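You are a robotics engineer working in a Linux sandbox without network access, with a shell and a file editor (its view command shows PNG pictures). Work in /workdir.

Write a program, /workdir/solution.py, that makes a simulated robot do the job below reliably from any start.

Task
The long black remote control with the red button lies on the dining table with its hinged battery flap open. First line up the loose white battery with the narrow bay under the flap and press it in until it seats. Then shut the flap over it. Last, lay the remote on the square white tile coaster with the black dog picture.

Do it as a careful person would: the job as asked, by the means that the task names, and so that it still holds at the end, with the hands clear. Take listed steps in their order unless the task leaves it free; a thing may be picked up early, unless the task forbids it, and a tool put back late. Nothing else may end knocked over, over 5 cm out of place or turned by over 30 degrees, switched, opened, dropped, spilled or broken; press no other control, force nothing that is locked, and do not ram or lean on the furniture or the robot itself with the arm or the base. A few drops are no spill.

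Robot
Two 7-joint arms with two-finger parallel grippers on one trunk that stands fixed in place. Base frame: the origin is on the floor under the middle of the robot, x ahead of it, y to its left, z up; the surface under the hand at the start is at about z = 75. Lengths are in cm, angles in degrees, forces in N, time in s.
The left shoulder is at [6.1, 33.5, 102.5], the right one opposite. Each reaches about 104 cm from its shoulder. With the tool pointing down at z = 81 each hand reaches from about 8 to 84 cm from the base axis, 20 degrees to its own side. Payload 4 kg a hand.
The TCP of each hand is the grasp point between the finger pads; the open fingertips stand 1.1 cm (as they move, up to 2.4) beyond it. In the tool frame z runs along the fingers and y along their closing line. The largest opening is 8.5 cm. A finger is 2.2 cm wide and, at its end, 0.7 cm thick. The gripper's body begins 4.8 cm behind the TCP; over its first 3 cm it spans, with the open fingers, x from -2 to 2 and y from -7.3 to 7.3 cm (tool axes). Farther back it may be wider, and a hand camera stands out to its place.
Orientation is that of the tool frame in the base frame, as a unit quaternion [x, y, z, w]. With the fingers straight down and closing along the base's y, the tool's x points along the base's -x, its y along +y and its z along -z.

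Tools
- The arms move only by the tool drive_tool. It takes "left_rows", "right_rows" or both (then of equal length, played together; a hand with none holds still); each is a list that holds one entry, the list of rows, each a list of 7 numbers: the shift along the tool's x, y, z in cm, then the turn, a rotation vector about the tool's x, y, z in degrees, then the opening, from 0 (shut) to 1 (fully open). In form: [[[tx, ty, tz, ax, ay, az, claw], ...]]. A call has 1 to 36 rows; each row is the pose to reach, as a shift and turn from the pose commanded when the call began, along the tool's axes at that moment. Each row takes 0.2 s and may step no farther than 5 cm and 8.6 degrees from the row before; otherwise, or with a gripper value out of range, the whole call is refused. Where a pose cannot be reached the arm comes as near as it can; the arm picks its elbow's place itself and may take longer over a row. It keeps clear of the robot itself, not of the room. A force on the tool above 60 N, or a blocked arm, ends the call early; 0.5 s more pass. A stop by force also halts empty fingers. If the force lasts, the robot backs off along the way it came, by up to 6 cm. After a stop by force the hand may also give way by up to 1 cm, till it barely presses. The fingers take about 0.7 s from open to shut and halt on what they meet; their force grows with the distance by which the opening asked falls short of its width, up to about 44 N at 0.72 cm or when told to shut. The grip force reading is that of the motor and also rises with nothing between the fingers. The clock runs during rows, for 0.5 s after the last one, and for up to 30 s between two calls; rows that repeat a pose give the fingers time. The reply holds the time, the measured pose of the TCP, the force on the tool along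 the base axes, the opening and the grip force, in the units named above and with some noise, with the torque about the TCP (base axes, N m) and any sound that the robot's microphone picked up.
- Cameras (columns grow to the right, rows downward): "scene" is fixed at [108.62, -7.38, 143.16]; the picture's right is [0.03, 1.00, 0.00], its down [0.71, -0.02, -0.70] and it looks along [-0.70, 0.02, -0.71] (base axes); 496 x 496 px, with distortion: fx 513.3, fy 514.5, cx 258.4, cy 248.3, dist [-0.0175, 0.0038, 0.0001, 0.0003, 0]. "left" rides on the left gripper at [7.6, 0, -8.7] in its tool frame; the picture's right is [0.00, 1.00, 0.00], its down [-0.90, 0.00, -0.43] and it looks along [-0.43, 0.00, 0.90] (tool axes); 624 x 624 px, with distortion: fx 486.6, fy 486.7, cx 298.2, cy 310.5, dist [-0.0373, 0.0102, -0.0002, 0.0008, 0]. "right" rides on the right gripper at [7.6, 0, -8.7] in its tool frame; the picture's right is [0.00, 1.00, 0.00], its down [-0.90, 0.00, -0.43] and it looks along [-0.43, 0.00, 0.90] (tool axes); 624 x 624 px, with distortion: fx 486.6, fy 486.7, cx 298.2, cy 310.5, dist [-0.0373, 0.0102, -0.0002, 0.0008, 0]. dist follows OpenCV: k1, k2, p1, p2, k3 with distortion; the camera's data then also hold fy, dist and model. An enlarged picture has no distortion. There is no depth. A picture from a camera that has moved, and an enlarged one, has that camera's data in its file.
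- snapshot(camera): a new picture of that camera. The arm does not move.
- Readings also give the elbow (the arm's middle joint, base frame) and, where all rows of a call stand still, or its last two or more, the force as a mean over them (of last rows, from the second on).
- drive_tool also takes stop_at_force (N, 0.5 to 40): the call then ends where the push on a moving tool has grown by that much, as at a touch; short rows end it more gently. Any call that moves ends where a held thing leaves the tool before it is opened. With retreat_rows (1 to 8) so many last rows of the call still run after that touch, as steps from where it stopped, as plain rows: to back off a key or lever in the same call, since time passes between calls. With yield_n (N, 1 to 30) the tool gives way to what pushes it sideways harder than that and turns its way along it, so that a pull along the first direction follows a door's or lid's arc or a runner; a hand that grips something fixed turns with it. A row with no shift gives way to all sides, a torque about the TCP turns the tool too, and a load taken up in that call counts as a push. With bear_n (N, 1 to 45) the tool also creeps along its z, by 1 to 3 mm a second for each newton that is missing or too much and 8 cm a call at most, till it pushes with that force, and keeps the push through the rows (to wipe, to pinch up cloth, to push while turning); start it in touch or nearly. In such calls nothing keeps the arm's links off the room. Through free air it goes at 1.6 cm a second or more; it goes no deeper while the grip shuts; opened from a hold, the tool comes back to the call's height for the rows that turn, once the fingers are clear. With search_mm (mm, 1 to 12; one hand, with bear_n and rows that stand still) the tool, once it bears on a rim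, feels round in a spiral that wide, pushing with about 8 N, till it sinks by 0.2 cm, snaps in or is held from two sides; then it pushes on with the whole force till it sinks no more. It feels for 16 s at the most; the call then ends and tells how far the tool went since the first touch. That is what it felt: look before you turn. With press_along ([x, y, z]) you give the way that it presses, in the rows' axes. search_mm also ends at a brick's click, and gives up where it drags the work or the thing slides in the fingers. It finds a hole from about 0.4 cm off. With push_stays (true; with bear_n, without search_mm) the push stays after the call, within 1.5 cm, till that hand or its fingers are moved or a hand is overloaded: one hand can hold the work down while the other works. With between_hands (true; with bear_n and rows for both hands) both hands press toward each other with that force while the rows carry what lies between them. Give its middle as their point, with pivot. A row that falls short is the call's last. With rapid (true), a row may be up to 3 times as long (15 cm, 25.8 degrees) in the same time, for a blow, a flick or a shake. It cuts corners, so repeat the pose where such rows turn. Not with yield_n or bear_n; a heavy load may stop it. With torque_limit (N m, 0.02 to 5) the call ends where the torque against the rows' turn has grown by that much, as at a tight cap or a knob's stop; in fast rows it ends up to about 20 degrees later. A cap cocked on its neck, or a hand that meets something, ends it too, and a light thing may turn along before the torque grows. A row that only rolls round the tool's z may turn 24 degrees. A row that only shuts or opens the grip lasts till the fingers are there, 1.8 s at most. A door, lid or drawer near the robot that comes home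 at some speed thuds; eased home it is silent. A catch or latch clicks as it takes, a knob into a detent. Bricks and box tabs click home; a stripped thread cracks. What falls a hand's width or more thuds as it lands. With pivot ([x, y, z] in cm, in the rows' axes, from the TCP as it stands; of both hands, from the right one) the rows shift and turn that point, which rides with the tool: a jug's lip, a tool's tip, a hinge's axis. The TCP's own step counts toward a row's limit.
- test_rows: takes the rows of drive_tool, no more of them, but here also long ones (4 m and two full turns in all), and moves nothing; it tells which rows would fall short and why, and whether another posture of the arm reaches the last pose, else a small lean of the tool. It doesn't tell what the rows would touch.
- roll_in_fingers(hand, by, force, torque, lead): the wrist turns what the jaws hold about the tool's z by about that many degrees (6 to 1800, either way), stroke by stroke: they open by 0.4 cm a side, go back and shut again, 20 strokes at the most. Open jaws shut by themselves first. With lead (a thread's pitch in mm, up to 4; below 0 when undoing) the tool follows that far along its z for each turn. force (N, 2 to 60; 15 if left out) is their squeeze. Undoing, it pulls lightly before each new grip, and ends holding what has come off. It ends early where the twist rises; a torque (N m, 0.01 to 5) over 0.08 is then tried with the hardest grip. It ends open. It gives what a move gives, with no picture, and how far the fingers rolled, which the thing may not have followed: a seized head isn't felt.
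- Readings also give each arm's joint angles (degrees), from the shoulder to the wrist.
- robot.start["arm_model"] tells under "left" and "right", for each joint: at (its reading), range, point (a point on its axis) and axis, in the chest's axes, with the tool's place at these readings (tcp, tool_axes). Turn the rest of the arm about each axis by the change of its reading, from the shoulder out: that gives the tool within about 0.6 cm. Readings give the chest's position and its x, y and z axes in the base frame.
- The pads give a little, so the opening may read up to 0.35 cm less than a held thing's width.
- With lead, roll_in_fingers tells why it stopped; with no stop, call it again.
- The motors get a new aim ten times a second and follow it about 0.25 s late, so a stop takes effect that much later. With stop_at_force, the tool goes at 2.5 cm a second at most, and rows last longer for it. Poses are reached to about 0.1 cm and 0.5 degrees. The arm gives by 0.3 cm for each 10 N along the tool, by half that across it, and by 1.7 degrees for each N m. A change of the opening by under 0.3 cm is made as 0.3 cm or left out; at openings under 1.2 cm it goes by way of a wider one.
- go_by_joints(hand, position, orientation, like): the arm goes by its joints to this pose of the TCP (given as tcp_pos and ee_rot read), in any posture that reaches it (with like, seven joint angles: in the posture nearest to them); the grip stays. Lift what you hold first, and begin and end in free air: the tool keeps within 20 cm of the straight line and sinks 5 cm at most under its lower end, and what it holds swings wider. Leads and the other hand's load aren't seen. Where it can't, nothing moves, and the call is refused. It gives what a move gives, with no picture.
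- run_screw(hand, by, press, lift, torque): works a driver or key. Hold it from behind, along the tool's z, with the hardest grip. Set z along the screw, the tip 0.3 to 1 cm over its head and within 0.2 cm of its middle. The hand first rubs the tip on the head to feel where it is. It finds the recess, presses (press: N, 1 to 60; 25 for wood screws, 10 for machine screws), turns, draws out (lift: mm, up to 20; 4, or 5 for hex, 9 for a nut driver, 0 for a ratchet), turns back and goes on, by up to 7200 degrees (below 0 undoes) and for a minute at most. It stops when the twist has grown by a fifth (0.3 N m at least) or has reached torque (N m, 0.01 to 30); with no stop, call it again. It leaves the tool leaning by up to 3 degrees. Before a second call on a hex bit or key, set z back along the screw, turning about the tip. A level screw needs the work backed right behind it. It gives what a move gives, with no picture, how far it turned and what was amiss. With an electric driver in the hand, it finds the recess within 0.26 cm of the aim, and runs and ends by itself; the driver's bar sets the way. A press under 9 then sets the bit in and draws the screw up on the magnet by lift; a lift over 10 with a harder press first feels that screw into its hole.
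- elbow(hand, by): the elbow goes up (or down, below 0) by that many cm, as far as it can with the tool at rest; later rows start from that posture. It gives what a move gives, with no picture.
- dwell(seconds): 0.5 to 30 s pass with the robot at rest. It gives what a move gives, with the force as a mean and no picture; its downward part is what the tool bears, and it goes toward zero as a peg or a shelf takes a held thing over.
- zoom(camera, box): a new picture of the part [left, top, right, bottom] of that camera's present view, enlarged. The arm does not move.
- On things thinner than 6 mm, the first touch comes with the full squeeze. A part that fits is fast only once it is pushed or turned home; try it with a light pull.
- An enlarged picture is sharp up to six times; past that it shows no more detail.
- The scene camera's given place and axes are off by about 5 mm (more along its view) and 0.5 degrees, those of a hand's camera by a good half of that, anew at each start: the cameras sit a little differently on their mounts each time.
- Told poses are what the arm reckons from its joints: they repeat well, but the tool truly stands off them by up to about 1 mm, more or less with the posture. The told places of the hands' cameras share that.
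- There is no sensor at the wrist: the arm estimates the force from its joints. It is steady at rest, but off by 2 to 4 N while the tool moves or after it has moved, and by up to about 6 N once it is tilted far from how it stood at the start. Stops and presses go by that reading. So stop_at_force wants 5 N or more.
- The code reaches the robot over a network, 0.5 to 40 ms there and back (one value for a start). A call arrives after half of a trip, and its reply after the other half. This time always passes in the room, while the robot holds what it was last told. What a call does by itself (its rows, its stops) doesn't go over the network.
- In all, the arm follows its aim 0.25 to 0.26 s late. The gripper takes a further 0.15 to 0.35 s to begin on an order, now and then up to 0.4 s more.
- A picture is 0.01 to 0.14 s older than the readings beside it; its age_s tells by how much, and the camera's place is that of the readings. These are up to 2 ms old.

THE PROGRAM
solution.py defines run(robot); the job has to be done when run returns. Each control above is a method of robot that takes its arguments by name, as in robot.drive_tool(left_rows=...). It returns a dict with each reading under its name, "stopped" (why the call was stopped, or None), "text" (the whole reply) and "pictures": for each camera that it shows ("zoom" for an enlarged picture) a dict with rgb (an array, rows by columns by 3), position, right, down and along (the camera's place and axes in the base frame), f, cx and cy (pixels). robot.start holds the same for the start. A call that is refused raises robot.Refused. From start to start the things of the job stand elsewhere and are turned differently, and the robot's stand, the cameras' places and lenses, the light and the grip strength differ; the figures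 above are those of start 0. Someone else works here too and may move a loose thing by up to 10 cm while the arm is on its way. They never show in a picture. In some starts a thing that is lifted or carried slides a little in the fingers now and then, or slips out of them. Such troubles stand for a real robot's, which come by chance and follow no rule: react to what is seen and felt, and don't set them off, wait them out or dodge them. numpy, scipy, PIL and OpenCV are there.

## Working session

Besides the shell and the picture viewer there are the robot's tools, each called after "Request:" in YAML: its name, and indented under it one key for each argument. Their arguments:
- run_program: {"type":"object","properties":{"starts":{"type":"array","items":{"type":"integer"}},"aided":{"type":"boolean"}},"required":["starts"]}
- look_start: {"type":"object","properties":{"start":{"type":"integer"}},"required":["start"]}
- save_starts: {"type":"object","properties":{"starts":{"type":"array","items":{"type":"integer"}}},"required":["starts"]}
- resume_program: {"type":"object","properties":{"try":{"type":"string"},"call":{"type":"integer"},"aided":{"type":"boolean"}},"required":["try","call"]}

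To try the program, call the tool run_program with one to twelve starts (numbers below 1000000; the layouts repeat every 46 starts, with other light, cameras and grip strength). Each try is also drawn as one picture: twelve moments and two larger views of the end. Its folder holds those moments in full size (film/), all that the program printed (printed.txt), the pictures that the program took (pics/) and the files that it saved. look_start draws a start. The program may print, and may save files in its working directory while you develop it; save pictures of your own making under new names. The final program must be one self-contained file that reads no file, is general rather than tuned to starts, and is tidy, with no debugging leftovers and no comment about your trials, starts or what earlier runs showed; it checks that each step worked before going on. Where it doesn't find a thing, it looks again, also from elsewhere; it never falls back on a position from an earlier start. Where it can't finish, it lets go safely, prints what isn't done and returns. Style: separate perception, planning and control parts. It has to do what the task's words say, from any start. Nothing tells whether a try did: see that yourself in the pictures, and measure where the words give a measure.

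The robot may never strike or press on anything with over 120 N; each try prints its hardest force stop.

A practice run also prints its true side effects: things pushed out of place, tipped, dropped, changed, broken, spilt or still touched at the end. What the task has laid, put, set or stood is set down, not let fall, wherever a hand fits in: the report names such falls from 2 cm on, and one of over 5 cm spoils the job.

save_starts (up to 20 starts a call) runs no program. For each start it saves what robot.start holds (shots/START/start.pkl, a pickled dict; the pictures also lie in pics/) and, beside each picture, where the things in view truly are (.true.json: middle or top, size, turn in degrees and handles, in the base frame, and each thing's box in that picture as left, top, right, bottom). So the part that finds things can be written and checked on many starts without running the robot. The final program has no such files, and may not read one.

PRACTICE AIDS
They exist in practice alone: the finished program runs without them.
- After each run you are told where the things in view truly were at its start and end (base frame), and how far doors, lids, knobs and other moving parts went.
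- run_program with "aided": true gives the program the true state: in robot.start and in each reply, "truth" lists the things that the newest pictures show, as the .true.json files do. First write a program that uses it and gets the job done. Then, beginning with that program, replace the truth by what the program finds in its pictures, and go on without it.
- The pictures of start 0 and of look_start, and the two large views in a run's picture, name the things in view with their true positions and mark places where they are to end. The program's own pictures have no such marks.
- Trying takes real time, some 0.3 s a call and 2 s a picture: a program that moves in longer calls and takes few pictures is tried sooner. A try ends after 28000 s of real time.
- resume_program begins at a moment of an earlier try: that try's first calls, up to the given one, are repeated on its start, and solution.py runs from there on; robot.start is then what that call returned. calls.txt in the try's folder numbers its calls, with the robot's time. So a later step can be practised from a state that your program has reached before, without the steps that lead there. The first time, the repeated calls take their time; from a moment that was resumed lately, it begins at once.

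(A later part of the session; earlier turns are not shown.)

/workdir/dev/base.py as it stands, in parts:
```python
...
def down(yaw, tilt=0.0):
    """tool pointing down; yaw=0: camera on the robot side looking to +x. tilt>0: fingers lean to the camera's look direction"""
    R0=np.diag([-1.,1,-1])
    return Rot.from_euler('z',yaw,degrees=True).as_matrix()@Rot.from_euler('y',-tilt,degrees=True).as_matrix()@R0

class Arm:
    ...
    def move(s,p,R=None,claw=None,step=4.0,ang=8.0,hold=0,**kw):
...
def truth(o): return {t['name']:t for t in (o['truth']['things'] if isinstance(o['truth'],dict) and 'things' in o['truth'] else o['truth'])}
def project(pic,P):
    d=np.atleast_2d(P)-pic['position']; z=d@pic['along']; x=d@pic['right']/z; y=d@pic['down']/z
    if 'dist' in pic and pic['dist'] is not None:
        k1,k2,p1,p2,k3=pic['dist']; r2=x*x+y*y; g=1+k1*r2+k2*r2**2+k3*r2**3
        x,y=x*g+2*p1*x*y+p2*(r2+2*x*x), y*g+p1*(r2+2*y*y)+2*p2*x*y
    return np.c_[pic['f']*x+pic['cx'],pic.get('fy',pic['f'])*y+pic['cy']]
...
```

View /workdir/pics/a.png

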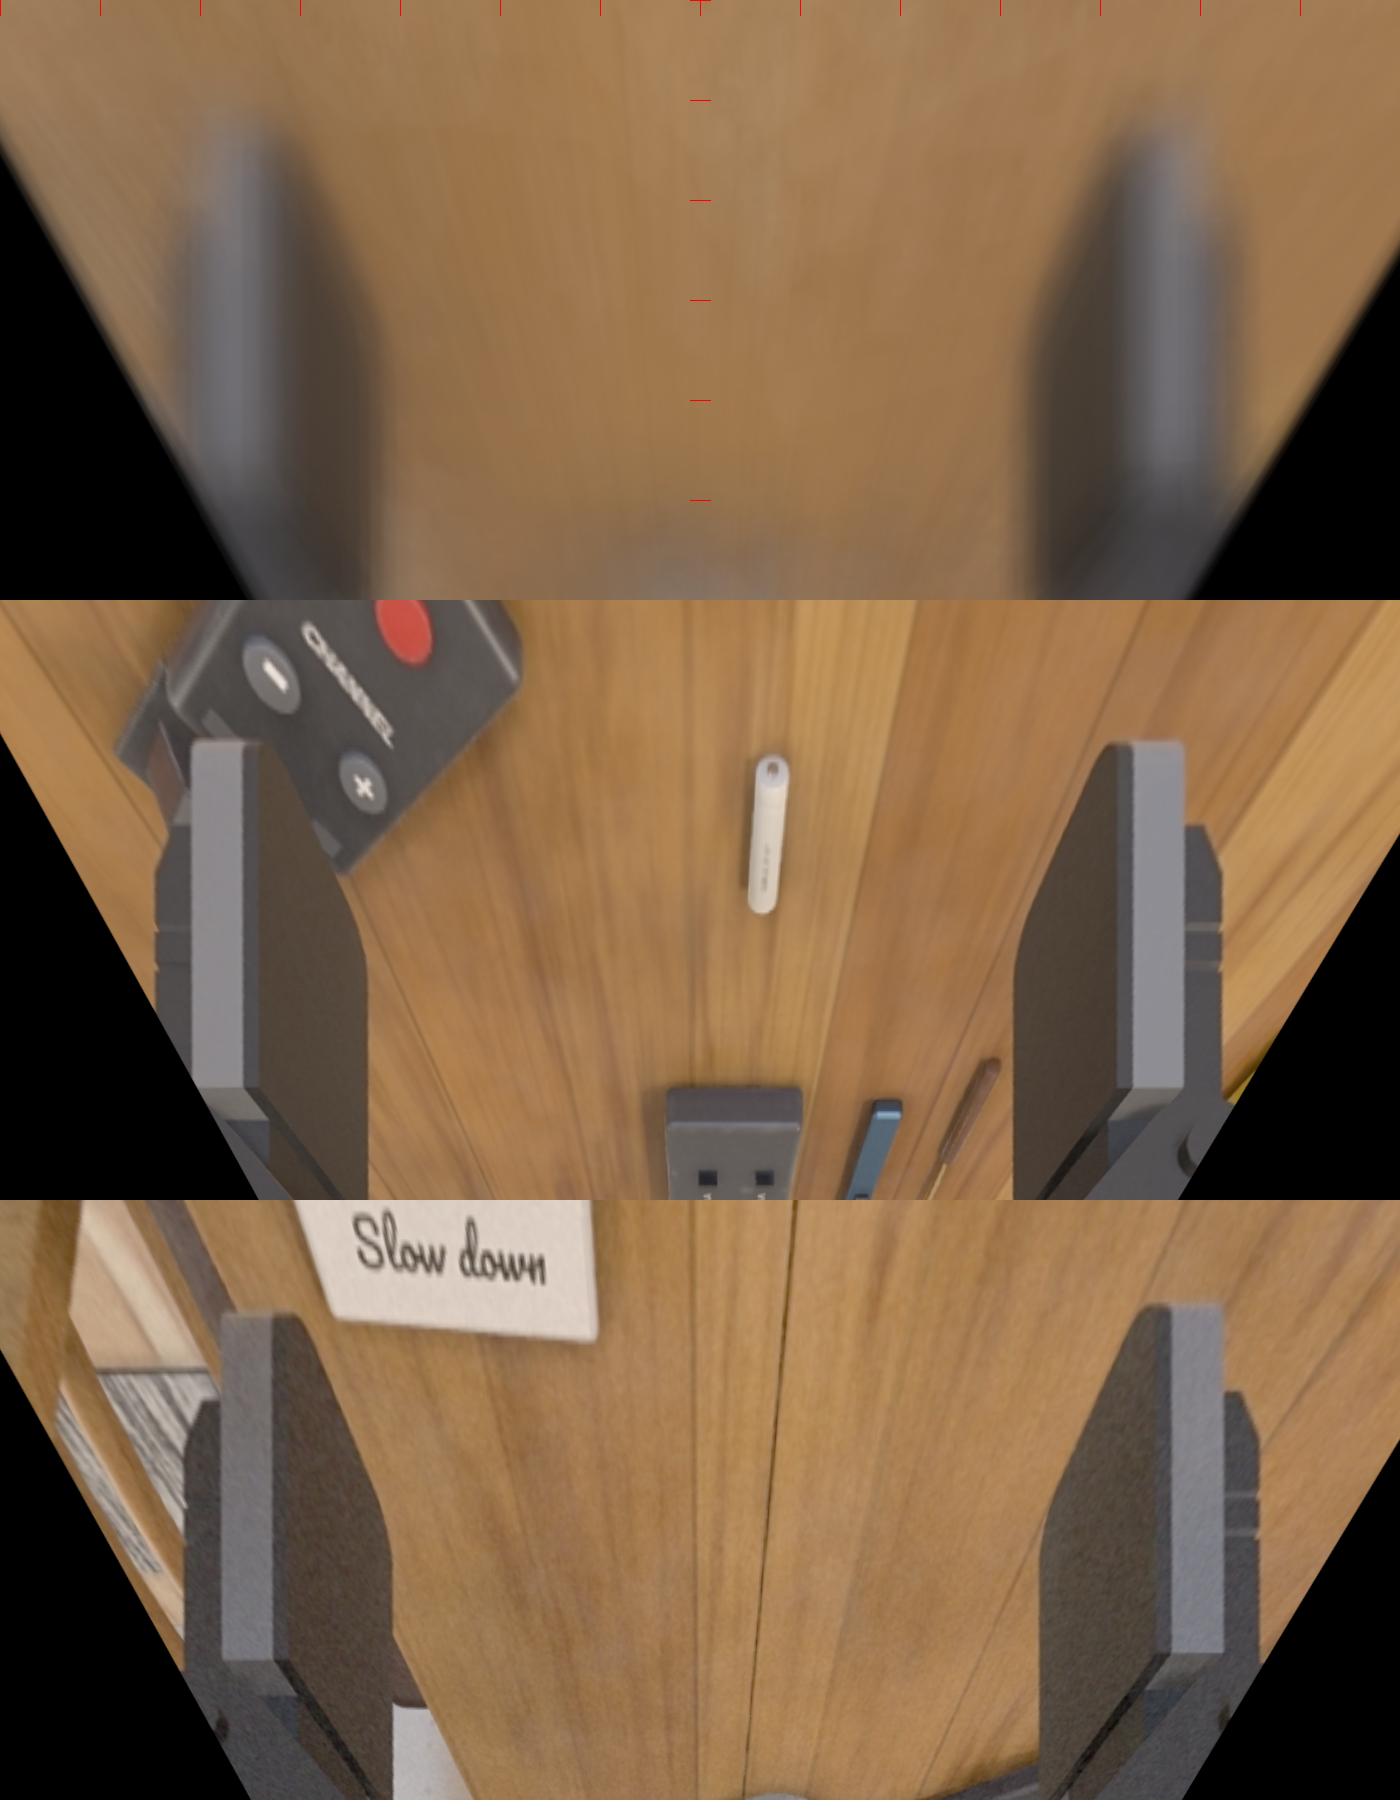

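View /workdir/pics/b.png

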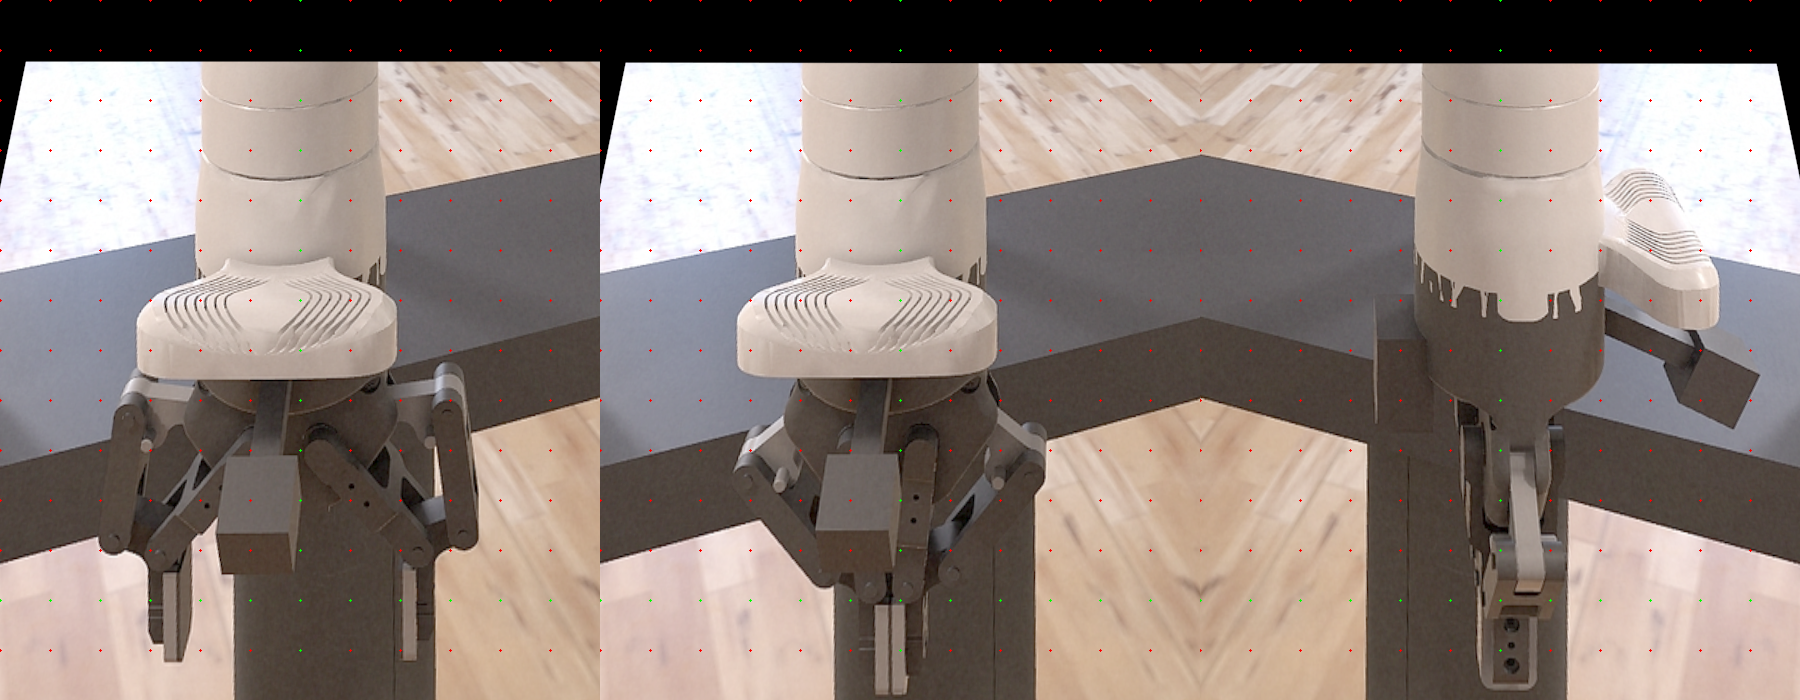

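```bash
cd /workdir; cat dev/base.py > solution.py; cat >> solution.py <<'E'
def run(robot):
    st={'last':robot.start}
    A={'left':Arm(robot,'left',st),'right':Arm(robot,'right',st)}
    def shot(name,h,tgt=None,half=5):
        o=robot.snapshot(camera=h); p=o['pictures'][h]; T=o['truth']
        if tgt is not None:
            q=project(p,tgt)[0]; w=half*p['f']/np.linalg.norm(tgt-p['position'])
            p=robot.zoom(camera=h,box=[int(max(0,q[0]-w)),int(max(0,q[1]-w)),int(min(623,q[0]+w)),int(min(623,q[1]+w))])['pictures']['zoom']
        p['truth']=T
        if h!='scene': p['tcp']=A[h].p; p['R']=A[h].R; p['gap']=st['last'][h+'_finger_gap']
        pickle.dump(p,open(name+'.pkl','wb'))
    T=truth(robot.start); c=np.array(T['remote control']['centre']); b=np.array(T['battery']['centre'])
    for h,s,y in(('left',1,16),('right',-1,-20)):
        a=A[h]; a.move([52,s*22,110],down(90*s)); o=a.move([55,y,115],down(179*s,-38),hold=2); print(h,o[h+'_joint angles'])
    for h in ('left','right','scene'): shot('survey_'+h,h)
    L=A['left']; L.move([b[0],b[1],92],down(180)); L.move([b[0]-1,b[1],83],down(180),claw=0.3,hold=1); shot('bat','left',b,4.5)
E
```

```text
(no output)
```

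Request:
run_program:
  starts: [2,3,5,8,9,11,12,17,22,25,27,29]
  aided: true

```text
start 2: the program ran to its end; ended at 16 s after 11 calls; force stops 0; side effects: none; picture: runs/012_start2/film.png
truly, at the start (base frame, cm): remote control middle [85.6, 8.0, 76.0], turned -72.0 degrees; remote control battery flap middle [82.8, 7.1, 80.2], turned to 118.0 degrees (shut 0.0, open 125.0); tile coaster middle [57.8, 3.2, 75.4], turned 127.0 degrees; battery middle [68.1, 25.0, 75.7], turned 180.0 degrees
truly, at the end (base frame, cm): remote control middle [85.6, 8.0, 76.0], turned -72.0 degrees; remote control battery flap middle [82.8, 7.1, 80.2], turned to 118.0 degrees (shut 0.0, open 125.0); tile coaster middle [57.8, 3.2, 75.4], turned 127.0 degrees; battery middle [68.1, 25.0, 75.7], turned 180.0 degrees; battery charger middle [88.0, 24.2, 76.5], turned -180.0 degrees; front charger bay middle [88.8, 26.7, 78.6], slid to -0.0 (shut 0.0, open 0.0); back charger bay middle [88.8, 22.5, 78.6], slid to -0.0 (shut 0.0, open 0.0); remote control channel down button middle [85.8, 10.0, 77.2], slid to -0.0 (shut 0.0, open 0.2); arc lighter middle [93.3, 35.0, 75.7], turned -90.0 degrees; lighter switch middle [91.2, 35.0, 76.7], slid to 0.0 (shut 0.0, open 1.0); remote control channel up button middle [86.9, 6.5, 77.2], slid to -0.0 (shut 0.0, open 0.2); candle snuffer middle [90.8, 41.0, 76.6], turned -90.0 degrees; remote control power button middle [91.5, 10.0, 77.2], slid to -0.0 (shut 0.0, open 0.2)
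truly, parts that move: remote control battery flap turns from 0 (shut) to 125 (open) degrees: 118 at the start, 118 to 118 on the way, 118 at the end; front charger bay slides from 0 (shut) to 0 (open) mm: -0 at the start, -0 to -0 on the way, -0 at the end; back charger bay slides from 0 (shut) to 0 (open) mm: -0 at the start, -0 to -0 on the way, -0 at the end; remote control channel down button slides from 0 (shut) to 2 (open) mm: -0 at the start, -0 to -0 on the way, -0 at the end; lighter switch slides from 0 (shut) to 10 (open) mm: 0 at the start, 0 to 0 on the way, 0 at the end; remote control channel up button slides from 0 (shut) to 2 (open) mm: -0 at the start, -0 to -0 on the way, -0 at the end; remote control power button slides from 0 (shut) to 2 (open) mm: -0 at the start, -0 to -0 on the way, -0 at the end
left [32.2, 4.1, 3.8, 95.1, 22.0, 48.1, -37.5]
right [14.3, 2.6, -9.0, 96.7, 19.1, 46.9, -30.8]

start 3: the program ran to its end; ended at 16 s after 11 calls; force stops 0; side effects: none; picture: runs/012_start3/film.png
truly, at the start (base frame, cm): remote control middle [91.6, -1.7, 76.0], turned -150.0 degrees; remote control battery flap middle [90.1, 0.8, 80.2], turned to 118.0 degrees (shut 0.0, open 125.0); tile coaster middle [60.5, -34.4, 75.4], turned 86.0 degrees; battery middle [73.1, 20.0, 75.7], turned 180.0 degrees
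truly, at the end (base frame, cm): remote control middle [91.6, -1.7, 76.0], turned -150.0 degrees; remote control battery flap middle [90.1, 0.8, 80.2], turned to 118.0 degrees (shut 0.0, open 125.0); tile coaster middle [60.5, -34.4, 75.4], turned 86.0 degrees; battery middle [73.1, 20.0, 75.7], turned 180.0 degrees; battery charger middle [93.0, 19.2, 76.5], turned -180.0 degrees; front charger bay middle [93.8, 21.7, 78.6], slid to -0.0 (shut 0.0, open 0.0); back charger bay middle [93.8, 17.5, 78.6], slid to -0.0 (shut 0.0, open 0.0); arc lighter middle [98.3, 30.0, 75.7], turned -90.0 degrees; candle snuffer middle [95.8, 36.0, 76.6], turned -90.0 degrees; remote control channel up button middle [90.4, -3.4, 77.2], slid to -0.0 (shut 0.0, open 0.2); remote control channel down button middle [93.6, -1.5, 77.2], slid to -0.0 (shut 0.0, open 0.2); remote control power button middle [94.7, -7.1, 77.2], slid to -0.0 (shut 0.0, open 0.2); pillar candle middle [112.0, 25.0, 77.6], turned 180.0 degrees
truly, parts that move: remote control battery flap turns from 0 (shut) to 125 (open) degrees: 118 at the start, 118 to 118 on the way, 118 at the end; front charger bay slides from 0 (shut) to 0 (open) mm: -0 at the start, -0 to -0 on the way, -0 at the end; back charger bay slides from 0 (shut) to 0 (open) mm: -0 at the start, -0 to -0 on the way, -0 at the end; lighter switch slides from 0 (shut) to 10 (open) mm: 0 at the start, 0 to 0 on the way, 0 at the end; remote control channel up button slides from 0 (shut) to 2 (open) mm: -0 at the start, -0 to -0 on the way, -0 at the end; remote control channel down button slides from 0 (shut) to 2 (open) mm: -0 at the start, -0 to -0 on the way, -0 at the end; remote control power button slides from 0 (shut) to 2 (open) mm: -0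 at the start, -0 to -0 on the way, -0 at the end
left [20.4, 4.9, -9.0, 94.1, 23.1, 49.2, -38.1]
right [-14.6, 3.8, -39.7, 96.7, 23.0, 46.6, -34.0]

start 5: the program ran to its end; ended at 17 s after 11 calls; force stops 0; side effects: none; picture: runs/012_start5/film.png
truly, at the start (base frame, cm): remote control middle [86.3, -4.2, 76.0], turned 141.0 degrees; remote control battery flap middle [88.1, -2.0, 80.2], turned to 118.0 degrees (shut 0.0, open 125.0); tile coaster middle [59.3, -4.2, 75.4], turned -156.0 degrees; battery middle [68.1, 20.0, 75.7], turned -180.0 degrees; front charger bay middle [88.8, 21.7, 78.6], slid to -0.0 (shut 0.0, open 0.0); back charger bay middle [88.8, 17.5, 78.6], slid to -0.0 (shut 0.0, open 0.0); battery charger middle [88.0, 19.2, 76.5], turned -180.0 degrees; remote control power button middle [82.3, -9.1, 77.2], slid to -0.0 (shut 0.0, open 0.2); candle lid middle [90.0, -20.0, 85.2], turned -180.0 degrees
truly, at the end (base frame, cm): remote control middle [86.3, -4.2, 76.0], turned 141.0 degrees; remote control battery flap middle [88.1, -2.0, 80.2], turned to 118.0 degrees (shut 0.0, open 125.0); tile coaster middle [59.3, -4.2, 75.4], turned -156.0 degrees; battery middle [68.1, 20.0, 75.7], turned -180.0 degrees; battery charger middle [88.0, 19.2, 76.5], turned -180.0 degrees; front charger bay middle [88.8, 21.7, 78.6], slid to -0.0 (shut 0.0, open 0.0); back charger bay middle [88.8, 17.5, 78.6], slid to -0.0 (shut 0.0, open 0.0); arc lighter middle [93.3, 30.0, 75.7], turned -90.0 degrees; lighter switch middle [91.2, 30.0, 76.7], slid to 0.0 (shut 0.0, open 1.0); candle snuffer middle [90.8, 36.0, 76.6], turned -90.0 degrees; remote control channel up button middle [84.3, -3.7, 77.2], slid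 to -0.0 (shut 0.0, open 0.2); remote control channel down button middle [87.1, -6.0, 77.2], slid to -0.0 (shut 0.0, open 0.2); remote control power button middle [82.3, -9.1, 77.2], slid to -0.0 (shut 0.0, open 0.2); battery tester test button middle [79.6, 58.0, 77.2], slid to -0.0 (shut 0.0, open 0.2); pillar candle middle [107.0, 25.0, 77.6], turned 180.0 degrees; battery tester middle [83.0, 58.0, 76.6], turned -90.0 degrees
truly, parts that move: remote control battery flap turns from 0 (shut) to 125 (open) degrees: 118 at the start, 118 to 118 on the way, 118 at the end; front charger bay slides from 0 (shut) to 0 (open) mm: -0 at the start, -0 to -0 on the way, -0 at the end; back charger bay slides from 0 (shut) to 0 (open) mm: -0 at the start, -0 to -0 on the way, -0 at the end; remote control power button slides from 0 (shut) to 2 (open) mm: -0 at the start, -0 to -0 on the way, -0 at the end; lighter switch slides from 0 (shut) to 10 (open) mm: 0 at the start, 0 to 0 on the way, 0 at the end; remote control channel up button slides from 0 (shut) to 2 (open) mm: -0 at the start, -0 to -0 on the way, -0 at the end; remote control channel down button slides from 0 (shut) to 2 (open) mm: -0 at the start, -0 to -0 on the way, -0 at the end; battery tester test button slides from 0 (shut) to 2 (open) mm: -0 at the start, -0 to -0 on the way, -0 at the end
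left [18.4, 4.7, -11.5, 94.8, 24.4, 48.5, -39.4]
right [2.7, 2.9, -21.3, 96.6, 20.8, 46.9, -32.2]

start 8: the program ran to its end; ended at 16 s after 11 calls; force stops 0; side effects: none; picture: runs/012_start8/film.png
truly, at the start (base frame, cm): remote control middle [93.8, -7.9, 76.0], turned -103.0 degrees; remote control battery flap middle [91.0, -7.3, 80.2], turned to 118.0 degrees (shut 0.0, open 125.0); tile coaster middle [64.4, -18.2, 75.4], turned 54.0 degrees; battery middle [68.1, 15.0, 75.7], turned 180.0 degrees; candle lid middle [90.0, -25.0, 85.2], turned 180.0 degrees
truly, at the end (base frame, cm): remote control middle [93.8, -7.9, 76.0], turned -103.0 degrees; remote control battery flap middle [91.0, -7.3, 80.2], turned to 118.0 degrees (shut 0.0, open 125.0); tile coaster middle [64.4, -18.2, 75.4], turned 54.0 degrees; battery middle [68.1, 15.0, 75.7], turned 180.0 degrees; battery charger middle [88.0, 14.2, 76.5], turned -180.0 degrees; front charger bay middle [88.8, 16.7, 78.6], slid to -0.0 (shut 0.0, open 0.0); back charger bay middle [88.8, 12.5, 78.6], slid to -0.0 (shut 0.0, open 0.0); arc lighter middle [93.3, 25.0, 75.7], turned -90.0 degrees; lighter switch middle [91.2, 25.0, 76.7], slid to 0.0 (shut 0.0, open 1.0); candle snuffer middle [90.8, 31.0, 76.6], turned -90.0 degrees; remote control channel down button middle [95.0, -6.3, 77.2], slid to -0.0 (shut 0.0, open 0.2); remote control channel up button middle [94.2, -9.8, 77.2], slid to -0.0 (shut 0.0, open 0.2); pillar candle middle [107.0, 20.0, 77.6], turned 180.0 degrees; remote control power button middle [99.9, -9.2, 77.2], slid to -0.0 (shut 0.0, open 0.2)
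truly, parts that move: remote control battery flap turns from 0 (shut) to 125 (open) degrees: 118 at the start, 118 to 118 on the way, 118 at the end; front charger bay slides from 0 (shut) to 0 (open) mm: -0 at the start, -0 to -0 on the way, -0 at the end; back charger bay slides from 0 (shut) to 0 (open) mm: -0 at the start, -0 to -0 on the way, -0 at the end; lighter switch slides from 0 (shut) to 10 (open) mm: 0 at the start, 0 to 0 on the way, 0 at the end; remote control channel down button slides from 0 (shut) to 2 (open) mm: -0 at the start, -0 to -0 on the way, -0 at the end; remote control channel up button slides from 0 (shut) to 2 (open) mm: -0 at the start, -0 to -0 on the way, -0 at the end; battery tester test button slides from 0 (shut) to 2 (open) mm: -0 at the start, -0 to -0 on the way, -0 at the end; remote control power button slides from 0 (shut) to 2 (open) mm: -0 at the start, -0 to -0 on the way, -0 at the end
left [35.4, 4.4, 7.0, 94.8, 21.8, 48.5, -37.4]
right [-3.1, 3.2, -27.5, 96.5, 21.4, 46.8, -32.6]

start 9: the program ran to its end; ended at 17 s after 11 calls; force stops 0; side effects: none; picture: runs/012_start9/film.png
truly, at the start (base frame, cm): remote control middle [59.0, -3.5, 76.0], turned 146.0 degrees; remote control battery flap middle [60.6, -1.1, 80.2], turned to 118.0 degrees (shut 0.0, open 125.0); tile coaster middle [56.1, -37.4, 75.4], turned 30.0 degrees; remote control power button middle [55.6, -8.7, 77.2], slid to -0.0 (shut 0.0, open 0.2); remote control channel down button middle [60.1, -5.2, 77.2], slid to -0.0 (shut 0.0, open 0.2); remote control channel up button middle [57.1, -3.2, 77.2], slid to -0.0 (shut 0.0, open 0.2); candle lid middle [90.0, -20.0, 85.2], turned 180.0 degrees; battery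 middle [68.1, 20.0, 75.7], turned 180.0 degrees; jar candle middle [90.0, -20.0, 80.0], turned 180.0 degrees
truly, at the end (base frame, cm): remote control middle [59.0, -3.5, 76.0], turned 146.0 degrees; remote control battery flap middle [60.6, -1.1, 80.2], turned to 118.0 degrees (shut 0.0, open 125.0); tile coaster middle [56.1, -37.4, 75.4], turned 30.0 degrees; battery middle [68.1, 20.0, 75.7], turned 180.0 degrees; battery charger middle [88.0, 19.2, 76.5], turned -180.0 degrees; front charger bay middle [88.8, 21.7, 78.6], slid to -0.0 (shut 0.0, open 0.0); back charger bay middle [88.8, 17.5, 78.6], slid to -0.0 (shut 0.0, open 0.0); arc lighter middle [93.3, 30.0, 75.7], turned -90.0 degrees; remote control channel up button middle [57.1, -3.2, 77.2], slid to -0.0 (shut 0.0, open 0.2); remote control channel down button middle [60.1, -5.2, 77.2], slid to -0.0 (shut 0.0, open 0.2); candle snuffer middle [90.8, 36.0, 76.6], turned -90.0 degrees; remote control power button middle [55.6, -8.7, 77.2], slid to -0.0 (shut 0.0, open 0.2); pillar candle middle [107.0, 25.0, 77.6], turned 180.0 degrees
truly, parts that move: remote control battery flap turns from 0 (shut) to 125 (open) degrees: 118 at the start, 118 to 118 on the way, 118 at the end; remote control power button slides from 0 (shut) to 2 (open) mm: -0 at the start, -0 to -0 on the way, -0 at the end; remote control channel down button slides from 0 (shut) to 2 (open) mm: -0 at the start, -0 to -0 on the way, -0 at the end; remote control channel up button slides from 0 (shut) to 2 (open) mm: -0 at the start, -0 to -0 on the way, -0 at the end; front charger bay slides from 0 (shut) to 0 (open) mm: -0 at the start, -0 to -0 on the way, -0 at the end; back charger bay slides from 0 (shut) to 0 (open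) mm: -0 at the start, -0 to -0 on the way, -0 at the end; lighter switch slides from 0 (shut) to 10 (open) mm: 0 at the start, 0 to 0 on the way, 0 at the end
left [28.3, 4.5, -0.7, 94.4, 22.8, 49.0, -38.3]
right [-11.6, 3.7, -36.3, 96.3, 22.2, 46.9, -33.2]

start 11: the program ran to its end; ended at 16 s after 11 calls; force stops 0; side effects: none; picture: runs/012_start11/film.png
truly, at the start (base frame, cm): remote control middle [81.7, 0.7, 76.0], turned -84.0 degrees; remote control battery flap middle [78.8, 0.4, 80.2], turned to 118.0 degrees (shut 0.0, open 125.0); tile coaster middle [59.7, -29.5, 75.4], turned 94.0 degrees; battery middle [68.1, 20.0, 75.7], turned 180.0 degrees; remote control channel down button middle [82.3, 2.6, 77.2], slid to -0.0 (shut 0.0, open 0.2); candle lid middle [90.0, -20.0, 85.2], turned 180.0 degrees; remote control channel up button middle [82.7, -1.0, 77.2], slid to -0.0 (shut 0.0, open 0.2); back charger bay middle [88.8, 17.5, 78.6], slid to -0.0 (shut 0.0, open 0.0); front charger bay middle [88.8, 21.7, 78.6], slid to -0.0 (shut 0.0, open 0.0); battery charger middle [88.0, 19.2, 76.5], turned -180.0 degrees; jar candle middle [90.0, -20.0, 80.0], turned 180.0 degrees; remote control power button middle [87.9, 1.4, 77.2], slid to -0.0 (shut 0.0, open 0.2)
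truly, at the end (base frame, cm): remote control middle [81.7, 0.7, 76.0], turned -84.0 degrees; remote control battery flap middle [78.8, 0.4, 80.2], turned to 118.0 degrees (shut 0.0, open 125.0); tile coaster middle [59.7, -29.5, 75.4], turned 94.0 degrees; battery middle [68.1, 20.0, 75.7], turned 180.0 degrees; battery charger middle [88.0, 19.2, 76.5], turned -180.0 degrees; front charger bay middle [88.8, 21.7, 78.6], slid to -0.0 (shut 0.0, open 0.0); back charger bay middle [88.8, 17.5, 78.6], slid to -0.0 (shut 0.0, open 0.0); remote control channel down button middle [82.3, 2.6, 77.2], slid to -0.0 (shut 0.0, open 0.2); remote control channel up button middle [82.7, -1.0, 77.2], slid to -0.0 (shut 0.0, open 0.2); remote control power button middle [87.9, 1.4, 77.2], slid to -0.0 (shut 0.0, open 0.2); pillar candle middle [107.0, 25.0, 77.6], turned 180.0 degrees
truly, parts that move: remote control battery flap turns from 0 (shut) to 125 (open) degrees: 118 at the start, 118 to 118 on the way, 118 at the end; remote control channel down button slides from 0 (shut) to 2 (open) mm: -0 at the start, -0 to -0 on the way, -0 at the end; remote control channel up button slides from 0 (shut) to 2 (open) mm: -0 at the start, -0 to -0 on the way, -0 at the end; back charger bay slides from 0 (shut) to 0 (open) mm: -0 at the start, -0 to -0 on the way, -0 at the end; front charger bay slides from 0 (shut) to 0 (open) mm: -0 at the start, -0 to -0 on the way, -0 at the end; remote control power button slides from 0 (shut) to 2 (open) mm: -0 at the start, -0 to -0 on the way, -0 at the end; lighter switch slides from 0 (shut) to 10 (open) mm: 0 at the start, 0 to 0 on the way, 0 at the end
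left [23.5, 4.7, -5.7, 94.4, 23.1, 48.8, -38.1]
right [5.4, 2.8, -18.3, 96.5, 20.1, 46.9, -31.7]

start 12: the program ran to its end; ended at 11 s after 11 calls; force stops 0; side effects: none; picture: runs/012_start12/film.png
truly, at the start (base frame, cm): remote control middle [57.0, 14.0, 76.0], turned 40.0 degrees; remote control battery flap middle [58.8, 11.8, 80.2], turned to 118.0 degrees (shut 0.0, open 125.0); tile coaster middle [56.6, -5.3, 75.4], turned -151.0 degrees; remote control power button middle [52.9, 18.8, 77.2], slid to -0.0 (shut 0.0, open 0.2); battery middle [68.1, 25.0, 75.7], turned 180.0 degrees; remote control channel up button middle [57.8, 15.8, 77.2], slid to -0.0 (shut 0.0, open 0.2); remote control channel down button middle [55.0, 13.5, 77.2], slid to -0.0 (shut 0.0, open 0.2); candle lid middle [90.0, -15.0, 85.2], turned 180.0 degrees; jar candle middle [90.0, -15.0, 80.0], turned 180.0 degrees; candle snuffer middle [90.8, 41.0, 76.6], turned -90.0 degrees
truly, at the end (base frame, cm): remote control middle [57.0, 14.0, 76.0], turned 40.0 degrees; remote control battery flap middle [58.8, 11.8, 80.2], turned to 118.0 degrees (shut 0.0, open 125.0); tile coaster middle [56.6, -5.3, 75.4], turned -151.0 degrees; remote control power button middle [52.9, 18.8, 77.2], slid to -0.0 (shut 0.0, open 0.2); remote control channel up button middle [57.8, 15.8, 77.2], slid to -0.0 (shut 0.0, open 0.2); remote control channel down button middle [55.0, 13.5, 77.2], slid to -0.0 (shut 0.0, open 0.2); battery middle [68.1, 25.0, 75.7], turned 180.0 degrees
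truly, parts that move: remote control battery flap turns from 0 (shut) to 125 (open) degrees: 118 at the start, 118 to 118 on the way, 118 at the end; remote control power button slides from 0 (shut) to 2 (open) mm: -0 at the start, -0 to -0 on the way, -0 at the end; remote control channel up button slides from 0 (shut) to 2 (open) mm: -0 at the start, -0 to -0 on the way, -0 at the end; remote control channel down button slides from 0 (shut) to 2 (open) mm: -0 at the start, -0 to -0 on the way, -0 at the end
left [42.2, 60.5, 115.9, 79.9, -62.0, 117.5, -175.2]
right [12.4, 2.5, -11.0, 96.9, 19.6, 46.6, -31.3]

start 17: the program ran to its end; ended at 17 s after 11 calls; force stops 0; side effects: none; picture: runs/012_start17/film.png
truly, at the start (base frame, cm): remote control middle [88.2, -4.9, 76.0], turned -39.0 degrees; remote control battery flap middle [86.4, -7.2, 80.2], turned to 118.0 degrees (shut 0.0, open 125.0); tile coaster middle [60.1, -3.0, 75.4], turned 175.0 degrees; battery middle [68.1, 15.0, 75.7], turned 180.0 degrees; front charger bay middle [88.8, 16.7, 78.6], slid to -0.0 (shut 0.0, open 0.0); candle snuffer middle [90.8, 31.0, 76.6], turned -90.0 degrees; arc lighter middle [93.3, 25.0, 75.7], turned -90.0 degrees; battery charger middle [88.0, 14.2, 76.5], turned -180.0 degrees; back charger bay middle [88.8, 12.5, 78.6], slid to -0.0 (shut 0.0, open 0.0); battery tester test button middle [79.6, 53.0, 77.2], slid to -0.0 (shut 0.0, open 0.2); lighter switch middle [91.2, 25.0, 76.7], slid to 0.0 (shut 0.0, open 1.0); battery tester middle [83.0, 53.0, 76.6], turned -90.0 degrees; candle lid middle [90.0, -25.0, 85.2], turned 180.0 degrees
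truly, at the end (base frame, cm): remote control middle [88.2, -4.9, 76.0], turned -39.0 degrees; remote control battery flap middle [86.4, -7.2, 80.2], turned to 118.0 degrees (shut 0.0, open 125.0); tile coaster middle [60.1, -3.0, 75.4], turned 175.0 degrees; battery middle [68.1, 15.0, 75.7], turned 180.0 degrees; battery charger middle [88.0, 14.2, 76.5], turned -180.0 degrees; front charger bay middle [88.8, 16.7, 78.6], slid to -0.0 (shut 0.0, open 0.0); back charger bay middle [88.8, 12.5, 78.6], slid to -0.0 (shut 0.0, open 0.0); arc lighter middle [93.3, 25.0, 75.7], turned -90.0 degrees; remote control channel down button middle [87.4, -3.1, 77.2], slid to -0.0 (shut 0.0, open 0.2); candle snuffer middle [90.8, 31.0, 76.6], turned -90.0 degrees; remote control power button middle [92.2, -0.1, 77.2], slid to -0.0 (shut 0.0, open 0.2); remote control channel up button middle [90.2, -5.4, 77.2], slid to -0.0 (shut 0.0, open 0.2); pillar candle middle [107.0, 20.0, 77.6], turned 180.0 degrees
truly, parts that move: remote control battery flap turns from 0 (shut) to 125 (open) degrees: 118 at the start, 118 to 118 on the way, 118 at the end; front charger bay slides from 0 (shut) to 0 (open) mm: -0 at the start, -0 to -0 on the way, -0 at the end; back charger bay slides from 0 (shut) to 0 (open) mm: -0 at the start, -0 to -0 on the way, -0 at the end; battery tester test button slides from 0 (shut) to 2 (open) mm: -0 at the start, -0 to -0 on the way, -0 at the end; lighter switch slides from 0 (shut) to 10 (open) mm: 0 at the start, 0 to 0 on the way, 0 at the end; remote control channel down button slides from 0 (shut) to 2 (open) mm: -0 at the start, -0 to -0 on the way, -0 at the end; remote control power button slides from 0 (shut) to 2 (open) mm: -0 at the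 start, -0 to -0 on the way, -0 at the end; remote control channel up button slides from 0 (shut) to 2 (open) mm: -0 at the start, -0 to -0 on the way, -0 at the end
left [15.6, 5.1, -14.5, 94.1, 24.4, 49.3, -39.1]
right [-4.5, 3.0, -28.6, 96.7, 21.2, 46.6, -32.4]

start 22: the program ran to its end; ended at 16 s after 11 calls; force stops 0; side effects: none; picture: runs/012_start22/film.png
truly, at the start (base frame, cm): remote control middle [66.8, 8.1, 76.0], turned -95.0 degrees; remote control battery flap middle [63.9, 8.4, 80.2], turned to 118.0 degrees (shut 0.0, open 125.0); tile coaster middle [56.3, -43.1, 75.4], turned 121.0 degrees; remote control channel down button middle [67.8, 9.8, 77.2], slid to -0.0 (shut 0.0, open 0.2); battery middle [68.1, 15.0, 75.7], turned 180.0 degrees; remote control channel up button middle [67.4, 6.2, 77.2], slid to -0.0 (shut 0.0, open 0.2); remote control power button middle [73.0, 7.5, 77.2], slid to -0.0 (shut 0.0, open 0.2); front charger bay middle [88.8, 16.7, 78.6], slid to -0.0 (shut 0.0, open 0.0); back charger bay middle [88.8, 12.5, 78.6], slid to -0.0 (shut 0.0, open 0.0); battery charger middle [88.0, 14.2, 76.5], turned -180.0 degrees
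truly, at the end (base frame, cm): remote control middle [66.8, 8.1, 76.0], turned -95.0 degrees; remote control battery flap middle [63.9, 8.4, 80.2], turned to 118.0 degrees (shut 0.0, open 125.0); tile coaster middle [56.3, -43.1, 75.4], turned 121.0 degrees; battery middle [68.1, 15.0, 75.7], turned 180.0 degrees; remote control channel down button middle [67.8, 9.8, 77.2], slid to -0.0 (shut 0.0, open 0.2); remote control channel up button middle [67.4, 6.2, 77.2], slid to -0.0 (shut 0.0, open 0.2); remote control power button middle [73.0, 7.5, 77.2], slid to -0.0 (shut 0.0, open 0.2); battery charger middle [88.0, 14.2, 76.5], turned -180.0 degrees; front charger bay middle [88.8, 16.7, 78.6], slid to -0.0 (shut 0.0, open 0.0); back charger bay middle [88.8, 12.5, 78.6], slid to -0.0 (shut 0.0, open 0.0); pillar candle middle [107.0, 20.0, 77.6], turned 180.0 degrees
truly, parts that move: remote control battery flap turns from 0 (shut) to 125 (open) degrees: 118 at the start, 118 to 118 on the way, 118 at the end; remote control channel down button slides from 0 (shut) to 2 (open) mm: -0 at the start, -0 to -0 on the way, -0 at the end; remote control channel up button slides from 0 (shut) to 2 (open) mm: -0 at the start, -0 to -0 on the way, -0 at the end; remote control power button slides from 0 (shut) to 2 (open) mm: -0 at the start, -0 to -0 on the way, -0 at the end; front charger bay slides from 0 (shut) to 0 (open) mm: -0 at the start, -0 to -0 on the way, -0 at the end; back charger bay slides from 0 (shut) to 0 (open) mm: -0 at the start, -0 to -0 on the way, -0 at the end; lighter switch slides from 0 (shut) to 10 (open) mm: 0 at the start, 0 to 0 on the way, 0 at the end
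left [33.7, 4.5, 5.4, 94.6, 21.6, 48.6, -37.1]
right [-11.9, 3.9, -37.5, 96.5, 23.8, 47.2, -34.8]

start 25: the program ran to its end; ended at 17 s after 11 calls; force stops 0; side effects: none; picture: runs/012_start25/film.png
truly, at the start (base frame, cm): remote control middle [70.5, -0.9, 76.0], turned -125.0 degrees; remote control battery flap middle [68.1, 0.8, 80.2], turned to 118.0 degrees (shut 0.0, open 125.0); tile coaster middle [60.3, -43.3, 75.4], turned -4.0 degrees; battery middle [73.1, 15.0, 75.7], turned -180.0 degrees; remote control channel down button middle [72.2, 0.1, 77.2], slid to -0.0 (shut 0.0, open 0.2); remote control channel up button middle [70.2, -2.8, 77.2], slid to -0.0 (shut 0.0, open 0.2); remote control power button middle [75.6, -4.4, 77.2], slid to -0.0 (shut 0.0, open 0.2)
truly, at the end (base frame, cm): remote control middle [70.5, -0.9, 76.0], turned -125.0 degrees; remote control battery flap middle [68.1, 0.8, 80.2], turned to 118.0 degrees (shut 0.0, open 125.0); tile coaster middle [60.3, -43.3, 75.4], turned -4.0 degrees; battery middle [73.1, 15.0, 75.7], turned -180.0 degrees; remote control channel down button middle [72.2, 0.1, 77.2], slid to -0.0 (shut 0.0, open 0.2); remote control channel up button middle [70.2, -2.8, 77.2], slid to -0.0 (shut 0.0, open 0.2); remote control power button middle [75.6, -4.4, 77.2], slid to -0.0 (shut 0.0, open 0.2); battery charger middle [93.0, 14.2, 76.5], turned -180.0 degrees; front charger bay middle [93.8, 16.7, 78.6], slid to -0.0 (shut 0.0, open 0.0); back charger bay middle [93.8, 12.5, 78.6], slid to -0.0 (shut 0.0, open 0.0); arc lighter middle [98.3, 25.0, 75.7], turned -90.0 degrees; candle snuffer middle [95.8, 31.0, 76.6], turned -90.0 degrees; pillar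 candle middle [112.0, 20.0, 77.6], turned 180.0 degrees; battery tester middle [88.0, 53.0, 76.6], turned -90.0 degrees
truly, parts that move: remote control battery flap turns from 0 (shut) to 125 (open) degrees: 118 at the start, 118 to 118 on the way, 118 at the end; remote control channel down button slides from 0 (shut) to 2 (open) mm: -0 at the start, -0 to -0 on the way, -0 at the end; remote control channel up button slides from 0 (shut) to 2 (open) mm: -0 at the start, -0 to -0 on the way, -0 at the end; remote control power button slides from 0 (shut) to 2 (open) mm: -0 at the start, -0 to -0 on the way, -0 at the end; front charger bay slides from 0 (shut) to 0 (open) mm: -0 at the start, -0 to -0 on the way, -0 at the end; back charger bay slides from 0 (shut) to 0 (open) mm: -0 at the start, -0 to -0 on the way, -0 at the end; lighter switch slides from 0 (shut) to 10 (open) mm: 0 at the start, 0 to 0 on the way, 0 at the end; battery tester test button slides from 0 (shut) to 2 (open) mm: -0 at the start, -0 to -0 on the way, -0 at the end
left [28.5, 4.3, -0.3, 95.1, 22.6, 47.9, -37.7]
right [2.1, 2.8, -21.8, 96.7, 20.5, 46.7, -32.0]

start 27: the program ran to its end; ended at 17 s after 11 calls; force stops 0; side effects: none; picture: runs/012_start27/film.png
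truly, at the start (base frame, cm): remote control middle [77.2, 1.4, 76.0], turned 7.0 degrees; remote control battery flap middle [77.6, -1.5, 80.2], turned to 118.0 degrees (shut 0.0, open 125.0); tile coaster middle [64.7, -1.7, 75.4], turned -168.0 degrees; battery middle [73.1, 15.0, 75.7], turned -180.0 degrees; remote control power button middle [76.5, 7.6, 77.2], slid to -0.0 (shut 0.0, open 0.2); remote control channel down button middle [75.3, 2.0, 77.2], slid to -0.0 (shut 0.0, open 0.2); remote control channel up button middle [78.9, 2.4, 77.2], slid to -0.0 (shut 0.0, open 0.2)
truly, at the end (base frame, cm): remote control middle [77.2, 1.4, 76.0], turned 7.0 degrees; remote control battery flap middle [77.6, -1.5, 80.2], turned to 118.0 degrees (shut 0.0, open 125.0); tile coaster middle [64.7, -1.7, 75.4], turned -168.0 degrees; battery middle [73.1, 15.0, 75.7], turned -180.0 degrees; remote control power button middle [76.5, 7.6, 77.2], slid to -0.0 (shut 0.0, open 0.2); remote control channel down button middle [75.3, 2.0, 77.2], slid to -0.0 (shut 0.0, open 0.2); remote control channel up button middle [78.9, 2.4, 77.2], slid to -0.0 (shut 0.0, open 0.2); battery charger middle [93.0, 14.2, 76.5], turned -180.0 degrees; front charger bay middle [93.8, 16.7, 78.6], slid to -0.0 (shut 0.0, open 0.0); back charger bay middle [93.8, 12.5, 78.6], slid to -0.0 (shut 0.0, open 0.0); pillar candle middle [112.0, 20.0, 77.6], turned 180.0 degrees
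truly, parts that move: remote control battery flap turns from 0 (shut) to 125 (open) degrees: 118 at the start, 118 to 118 on the way, 118 at the end; remote control power button slides from 0 (shut) to 2 (open) mm: -0 at the start, -0 to -0 on the way, -0 at the end; remote control channel down button slides from 0 (shut) to 2 (open) mm: -0 at the start, -0 to -0 on the way, -0 at the end; remote control channel up button slides from 0 (shut) to 2 (open) mm: -0 at the start, -0 to -0 on the way, -0 at the end; front charger bay slides from 0 (shut) to 0 (open) mm: -0 at the start, -0 to -0 on the way, -0 at the end; back charger bay slides from 0 (shut) to 0 (open) mm: -0 at the start, -0 to -0 on the way, -0 at the end; lighter switch slides from 0 (shut) to 10 (open) mm: 0 at the start, 0 to 0 on the way, 0 at the end; battery tester test button slides from 0 (shut) to 2 (open) mm: -0 at the start, -0 to -0 on the way, -0 at the end
left [31.6, 4.2, 3.0, 95.3, 22.2, 47.8, -37.4]
right [11.7, 2.3, -11.2, 96.9, 18.6, 46.4, -30.4]

start 29: the program ran to its end; ended at 14 s after 11 calls; force stops 0; side effects: none; picture: runs/012_start29/film.png
truly, at the start (base frame, cm): remote control middle [69.0, -9.8, 76.0], turned 55.0 degrees; remote control battery flap middle [71.3, -11.4, 80.2], turned to 118.0 degrees (shut 0.0, open 125.0); tile coaster middle [64.2, -33.9, 75.4], turned -157.0 degrees; battery middle [73.1, 15.0, 75.7], turned 180.0 degrees; remote control power button middle [63.9, -6.2, 77.2], slid to -0.0 (shut 0.0, open 0.2); remote control channel up button middle [69.3, -7.8, 77.2], slid to -0.0 (shut 0.0, open 0.2); remote control channel down button middle [67.3, -10.7, 77.2], slid to -0.0 (shut 0.0, open 0.2)
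truly, at the end (base frame, cm): remote control middle [69.0, -9.8, 76.0], turned 55.0 degrees; remote control battery flap middle [71.3, -11.4, 80.2], turned to 118.0 degrees (shut 0.0, open 125.0); tile coaster middle [64.2, -33.9, 75.4], turned -157.0 degrees; battery middle [73.1, 15.0, 75.7], turned 180.0 degrees; battery charger middle [93.0, 14.2, 76.5], turned -180.0 degrees; front charger bay middle [93.8, 16.7, 78.6], slid to -0.0 (shut 0.0, open 0.0); back charger bay middle [93.8, 12.5, 78.6], slid to -0.0 (shut 0.0, open 0.0); remote control power button middle [63.9, -6.2, 77.2], slid to -0.0 (shut 0.0, open 0.2); remote control channel up button middle [69.3, -7.8, 77.2], slid to -0.0 (shut 0.0, open 0.2); arc lighter middle [98.3, 25.0, 75.7], turned -90.0 degrees; lighter switch middle [96.2, 25.0, 76.7], slid to 0.0 (shut 0.0, open 1.0); remote control channel down button middle [67.3, -10.7, 77.2], slid to -0.0 (shut 0.0, open 0.2); candle snuffer middle [95.8, 31.0, 76.6], turned -90.0 degrees; battery tester test button middle [84.6, 53.0, 77.2], slid to -0.0 (shut 0.0, open 0.2); pillar candle middle [112.0, 20.0, 77.6], turned 180.0 degrees; battery tester middle [88.0, 53.0, 76.6], turned -90.0 degrees
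truly, parts that move: remote control battery flap turns from 0 (shut) to 125 (open) degrees: 118 at the start, 118 to 118 on the way, 118 at the end; remote control power button slides from 0 (shut) to 2 (open) mm: -0 at the start, -0 to -0 on the way, -0 at the end; remote control channel up button slides from 0 (shut) to 2 (open) mm: -0 at the start, -0 to -0 on the way, -0 at the end; remote control channel down button slides from 0 (shut) to 2 (open) mm: -0 at the start, -0 to -0 on the way, -0 at the end; front charger bay slides from 0 (shut) to 0 (open) mm: -0 at the start, -0 to -0 on the way, -0 at the end; back charger bay slides from 0 (shut) to 0 (open) mm: -0 at the start, -0 to -0 on the way, -0 at the end; lighter switch slides from 0 (shut) to 10 (open) mm: 0 at the start, 0 to 0 on the way, 0 at the end; battery tester test button slides from 0 (shut) to 2 (open) mm: -0 at the start, -0 to -0 on the way, -0 at the end
left [27.5, 4.5, -1.5, 94.8, 22.7, 48.5, -38.2]
right [45.8, 58.4, 115.8, 79.4, -60.0, 117.2, -175.6]
```

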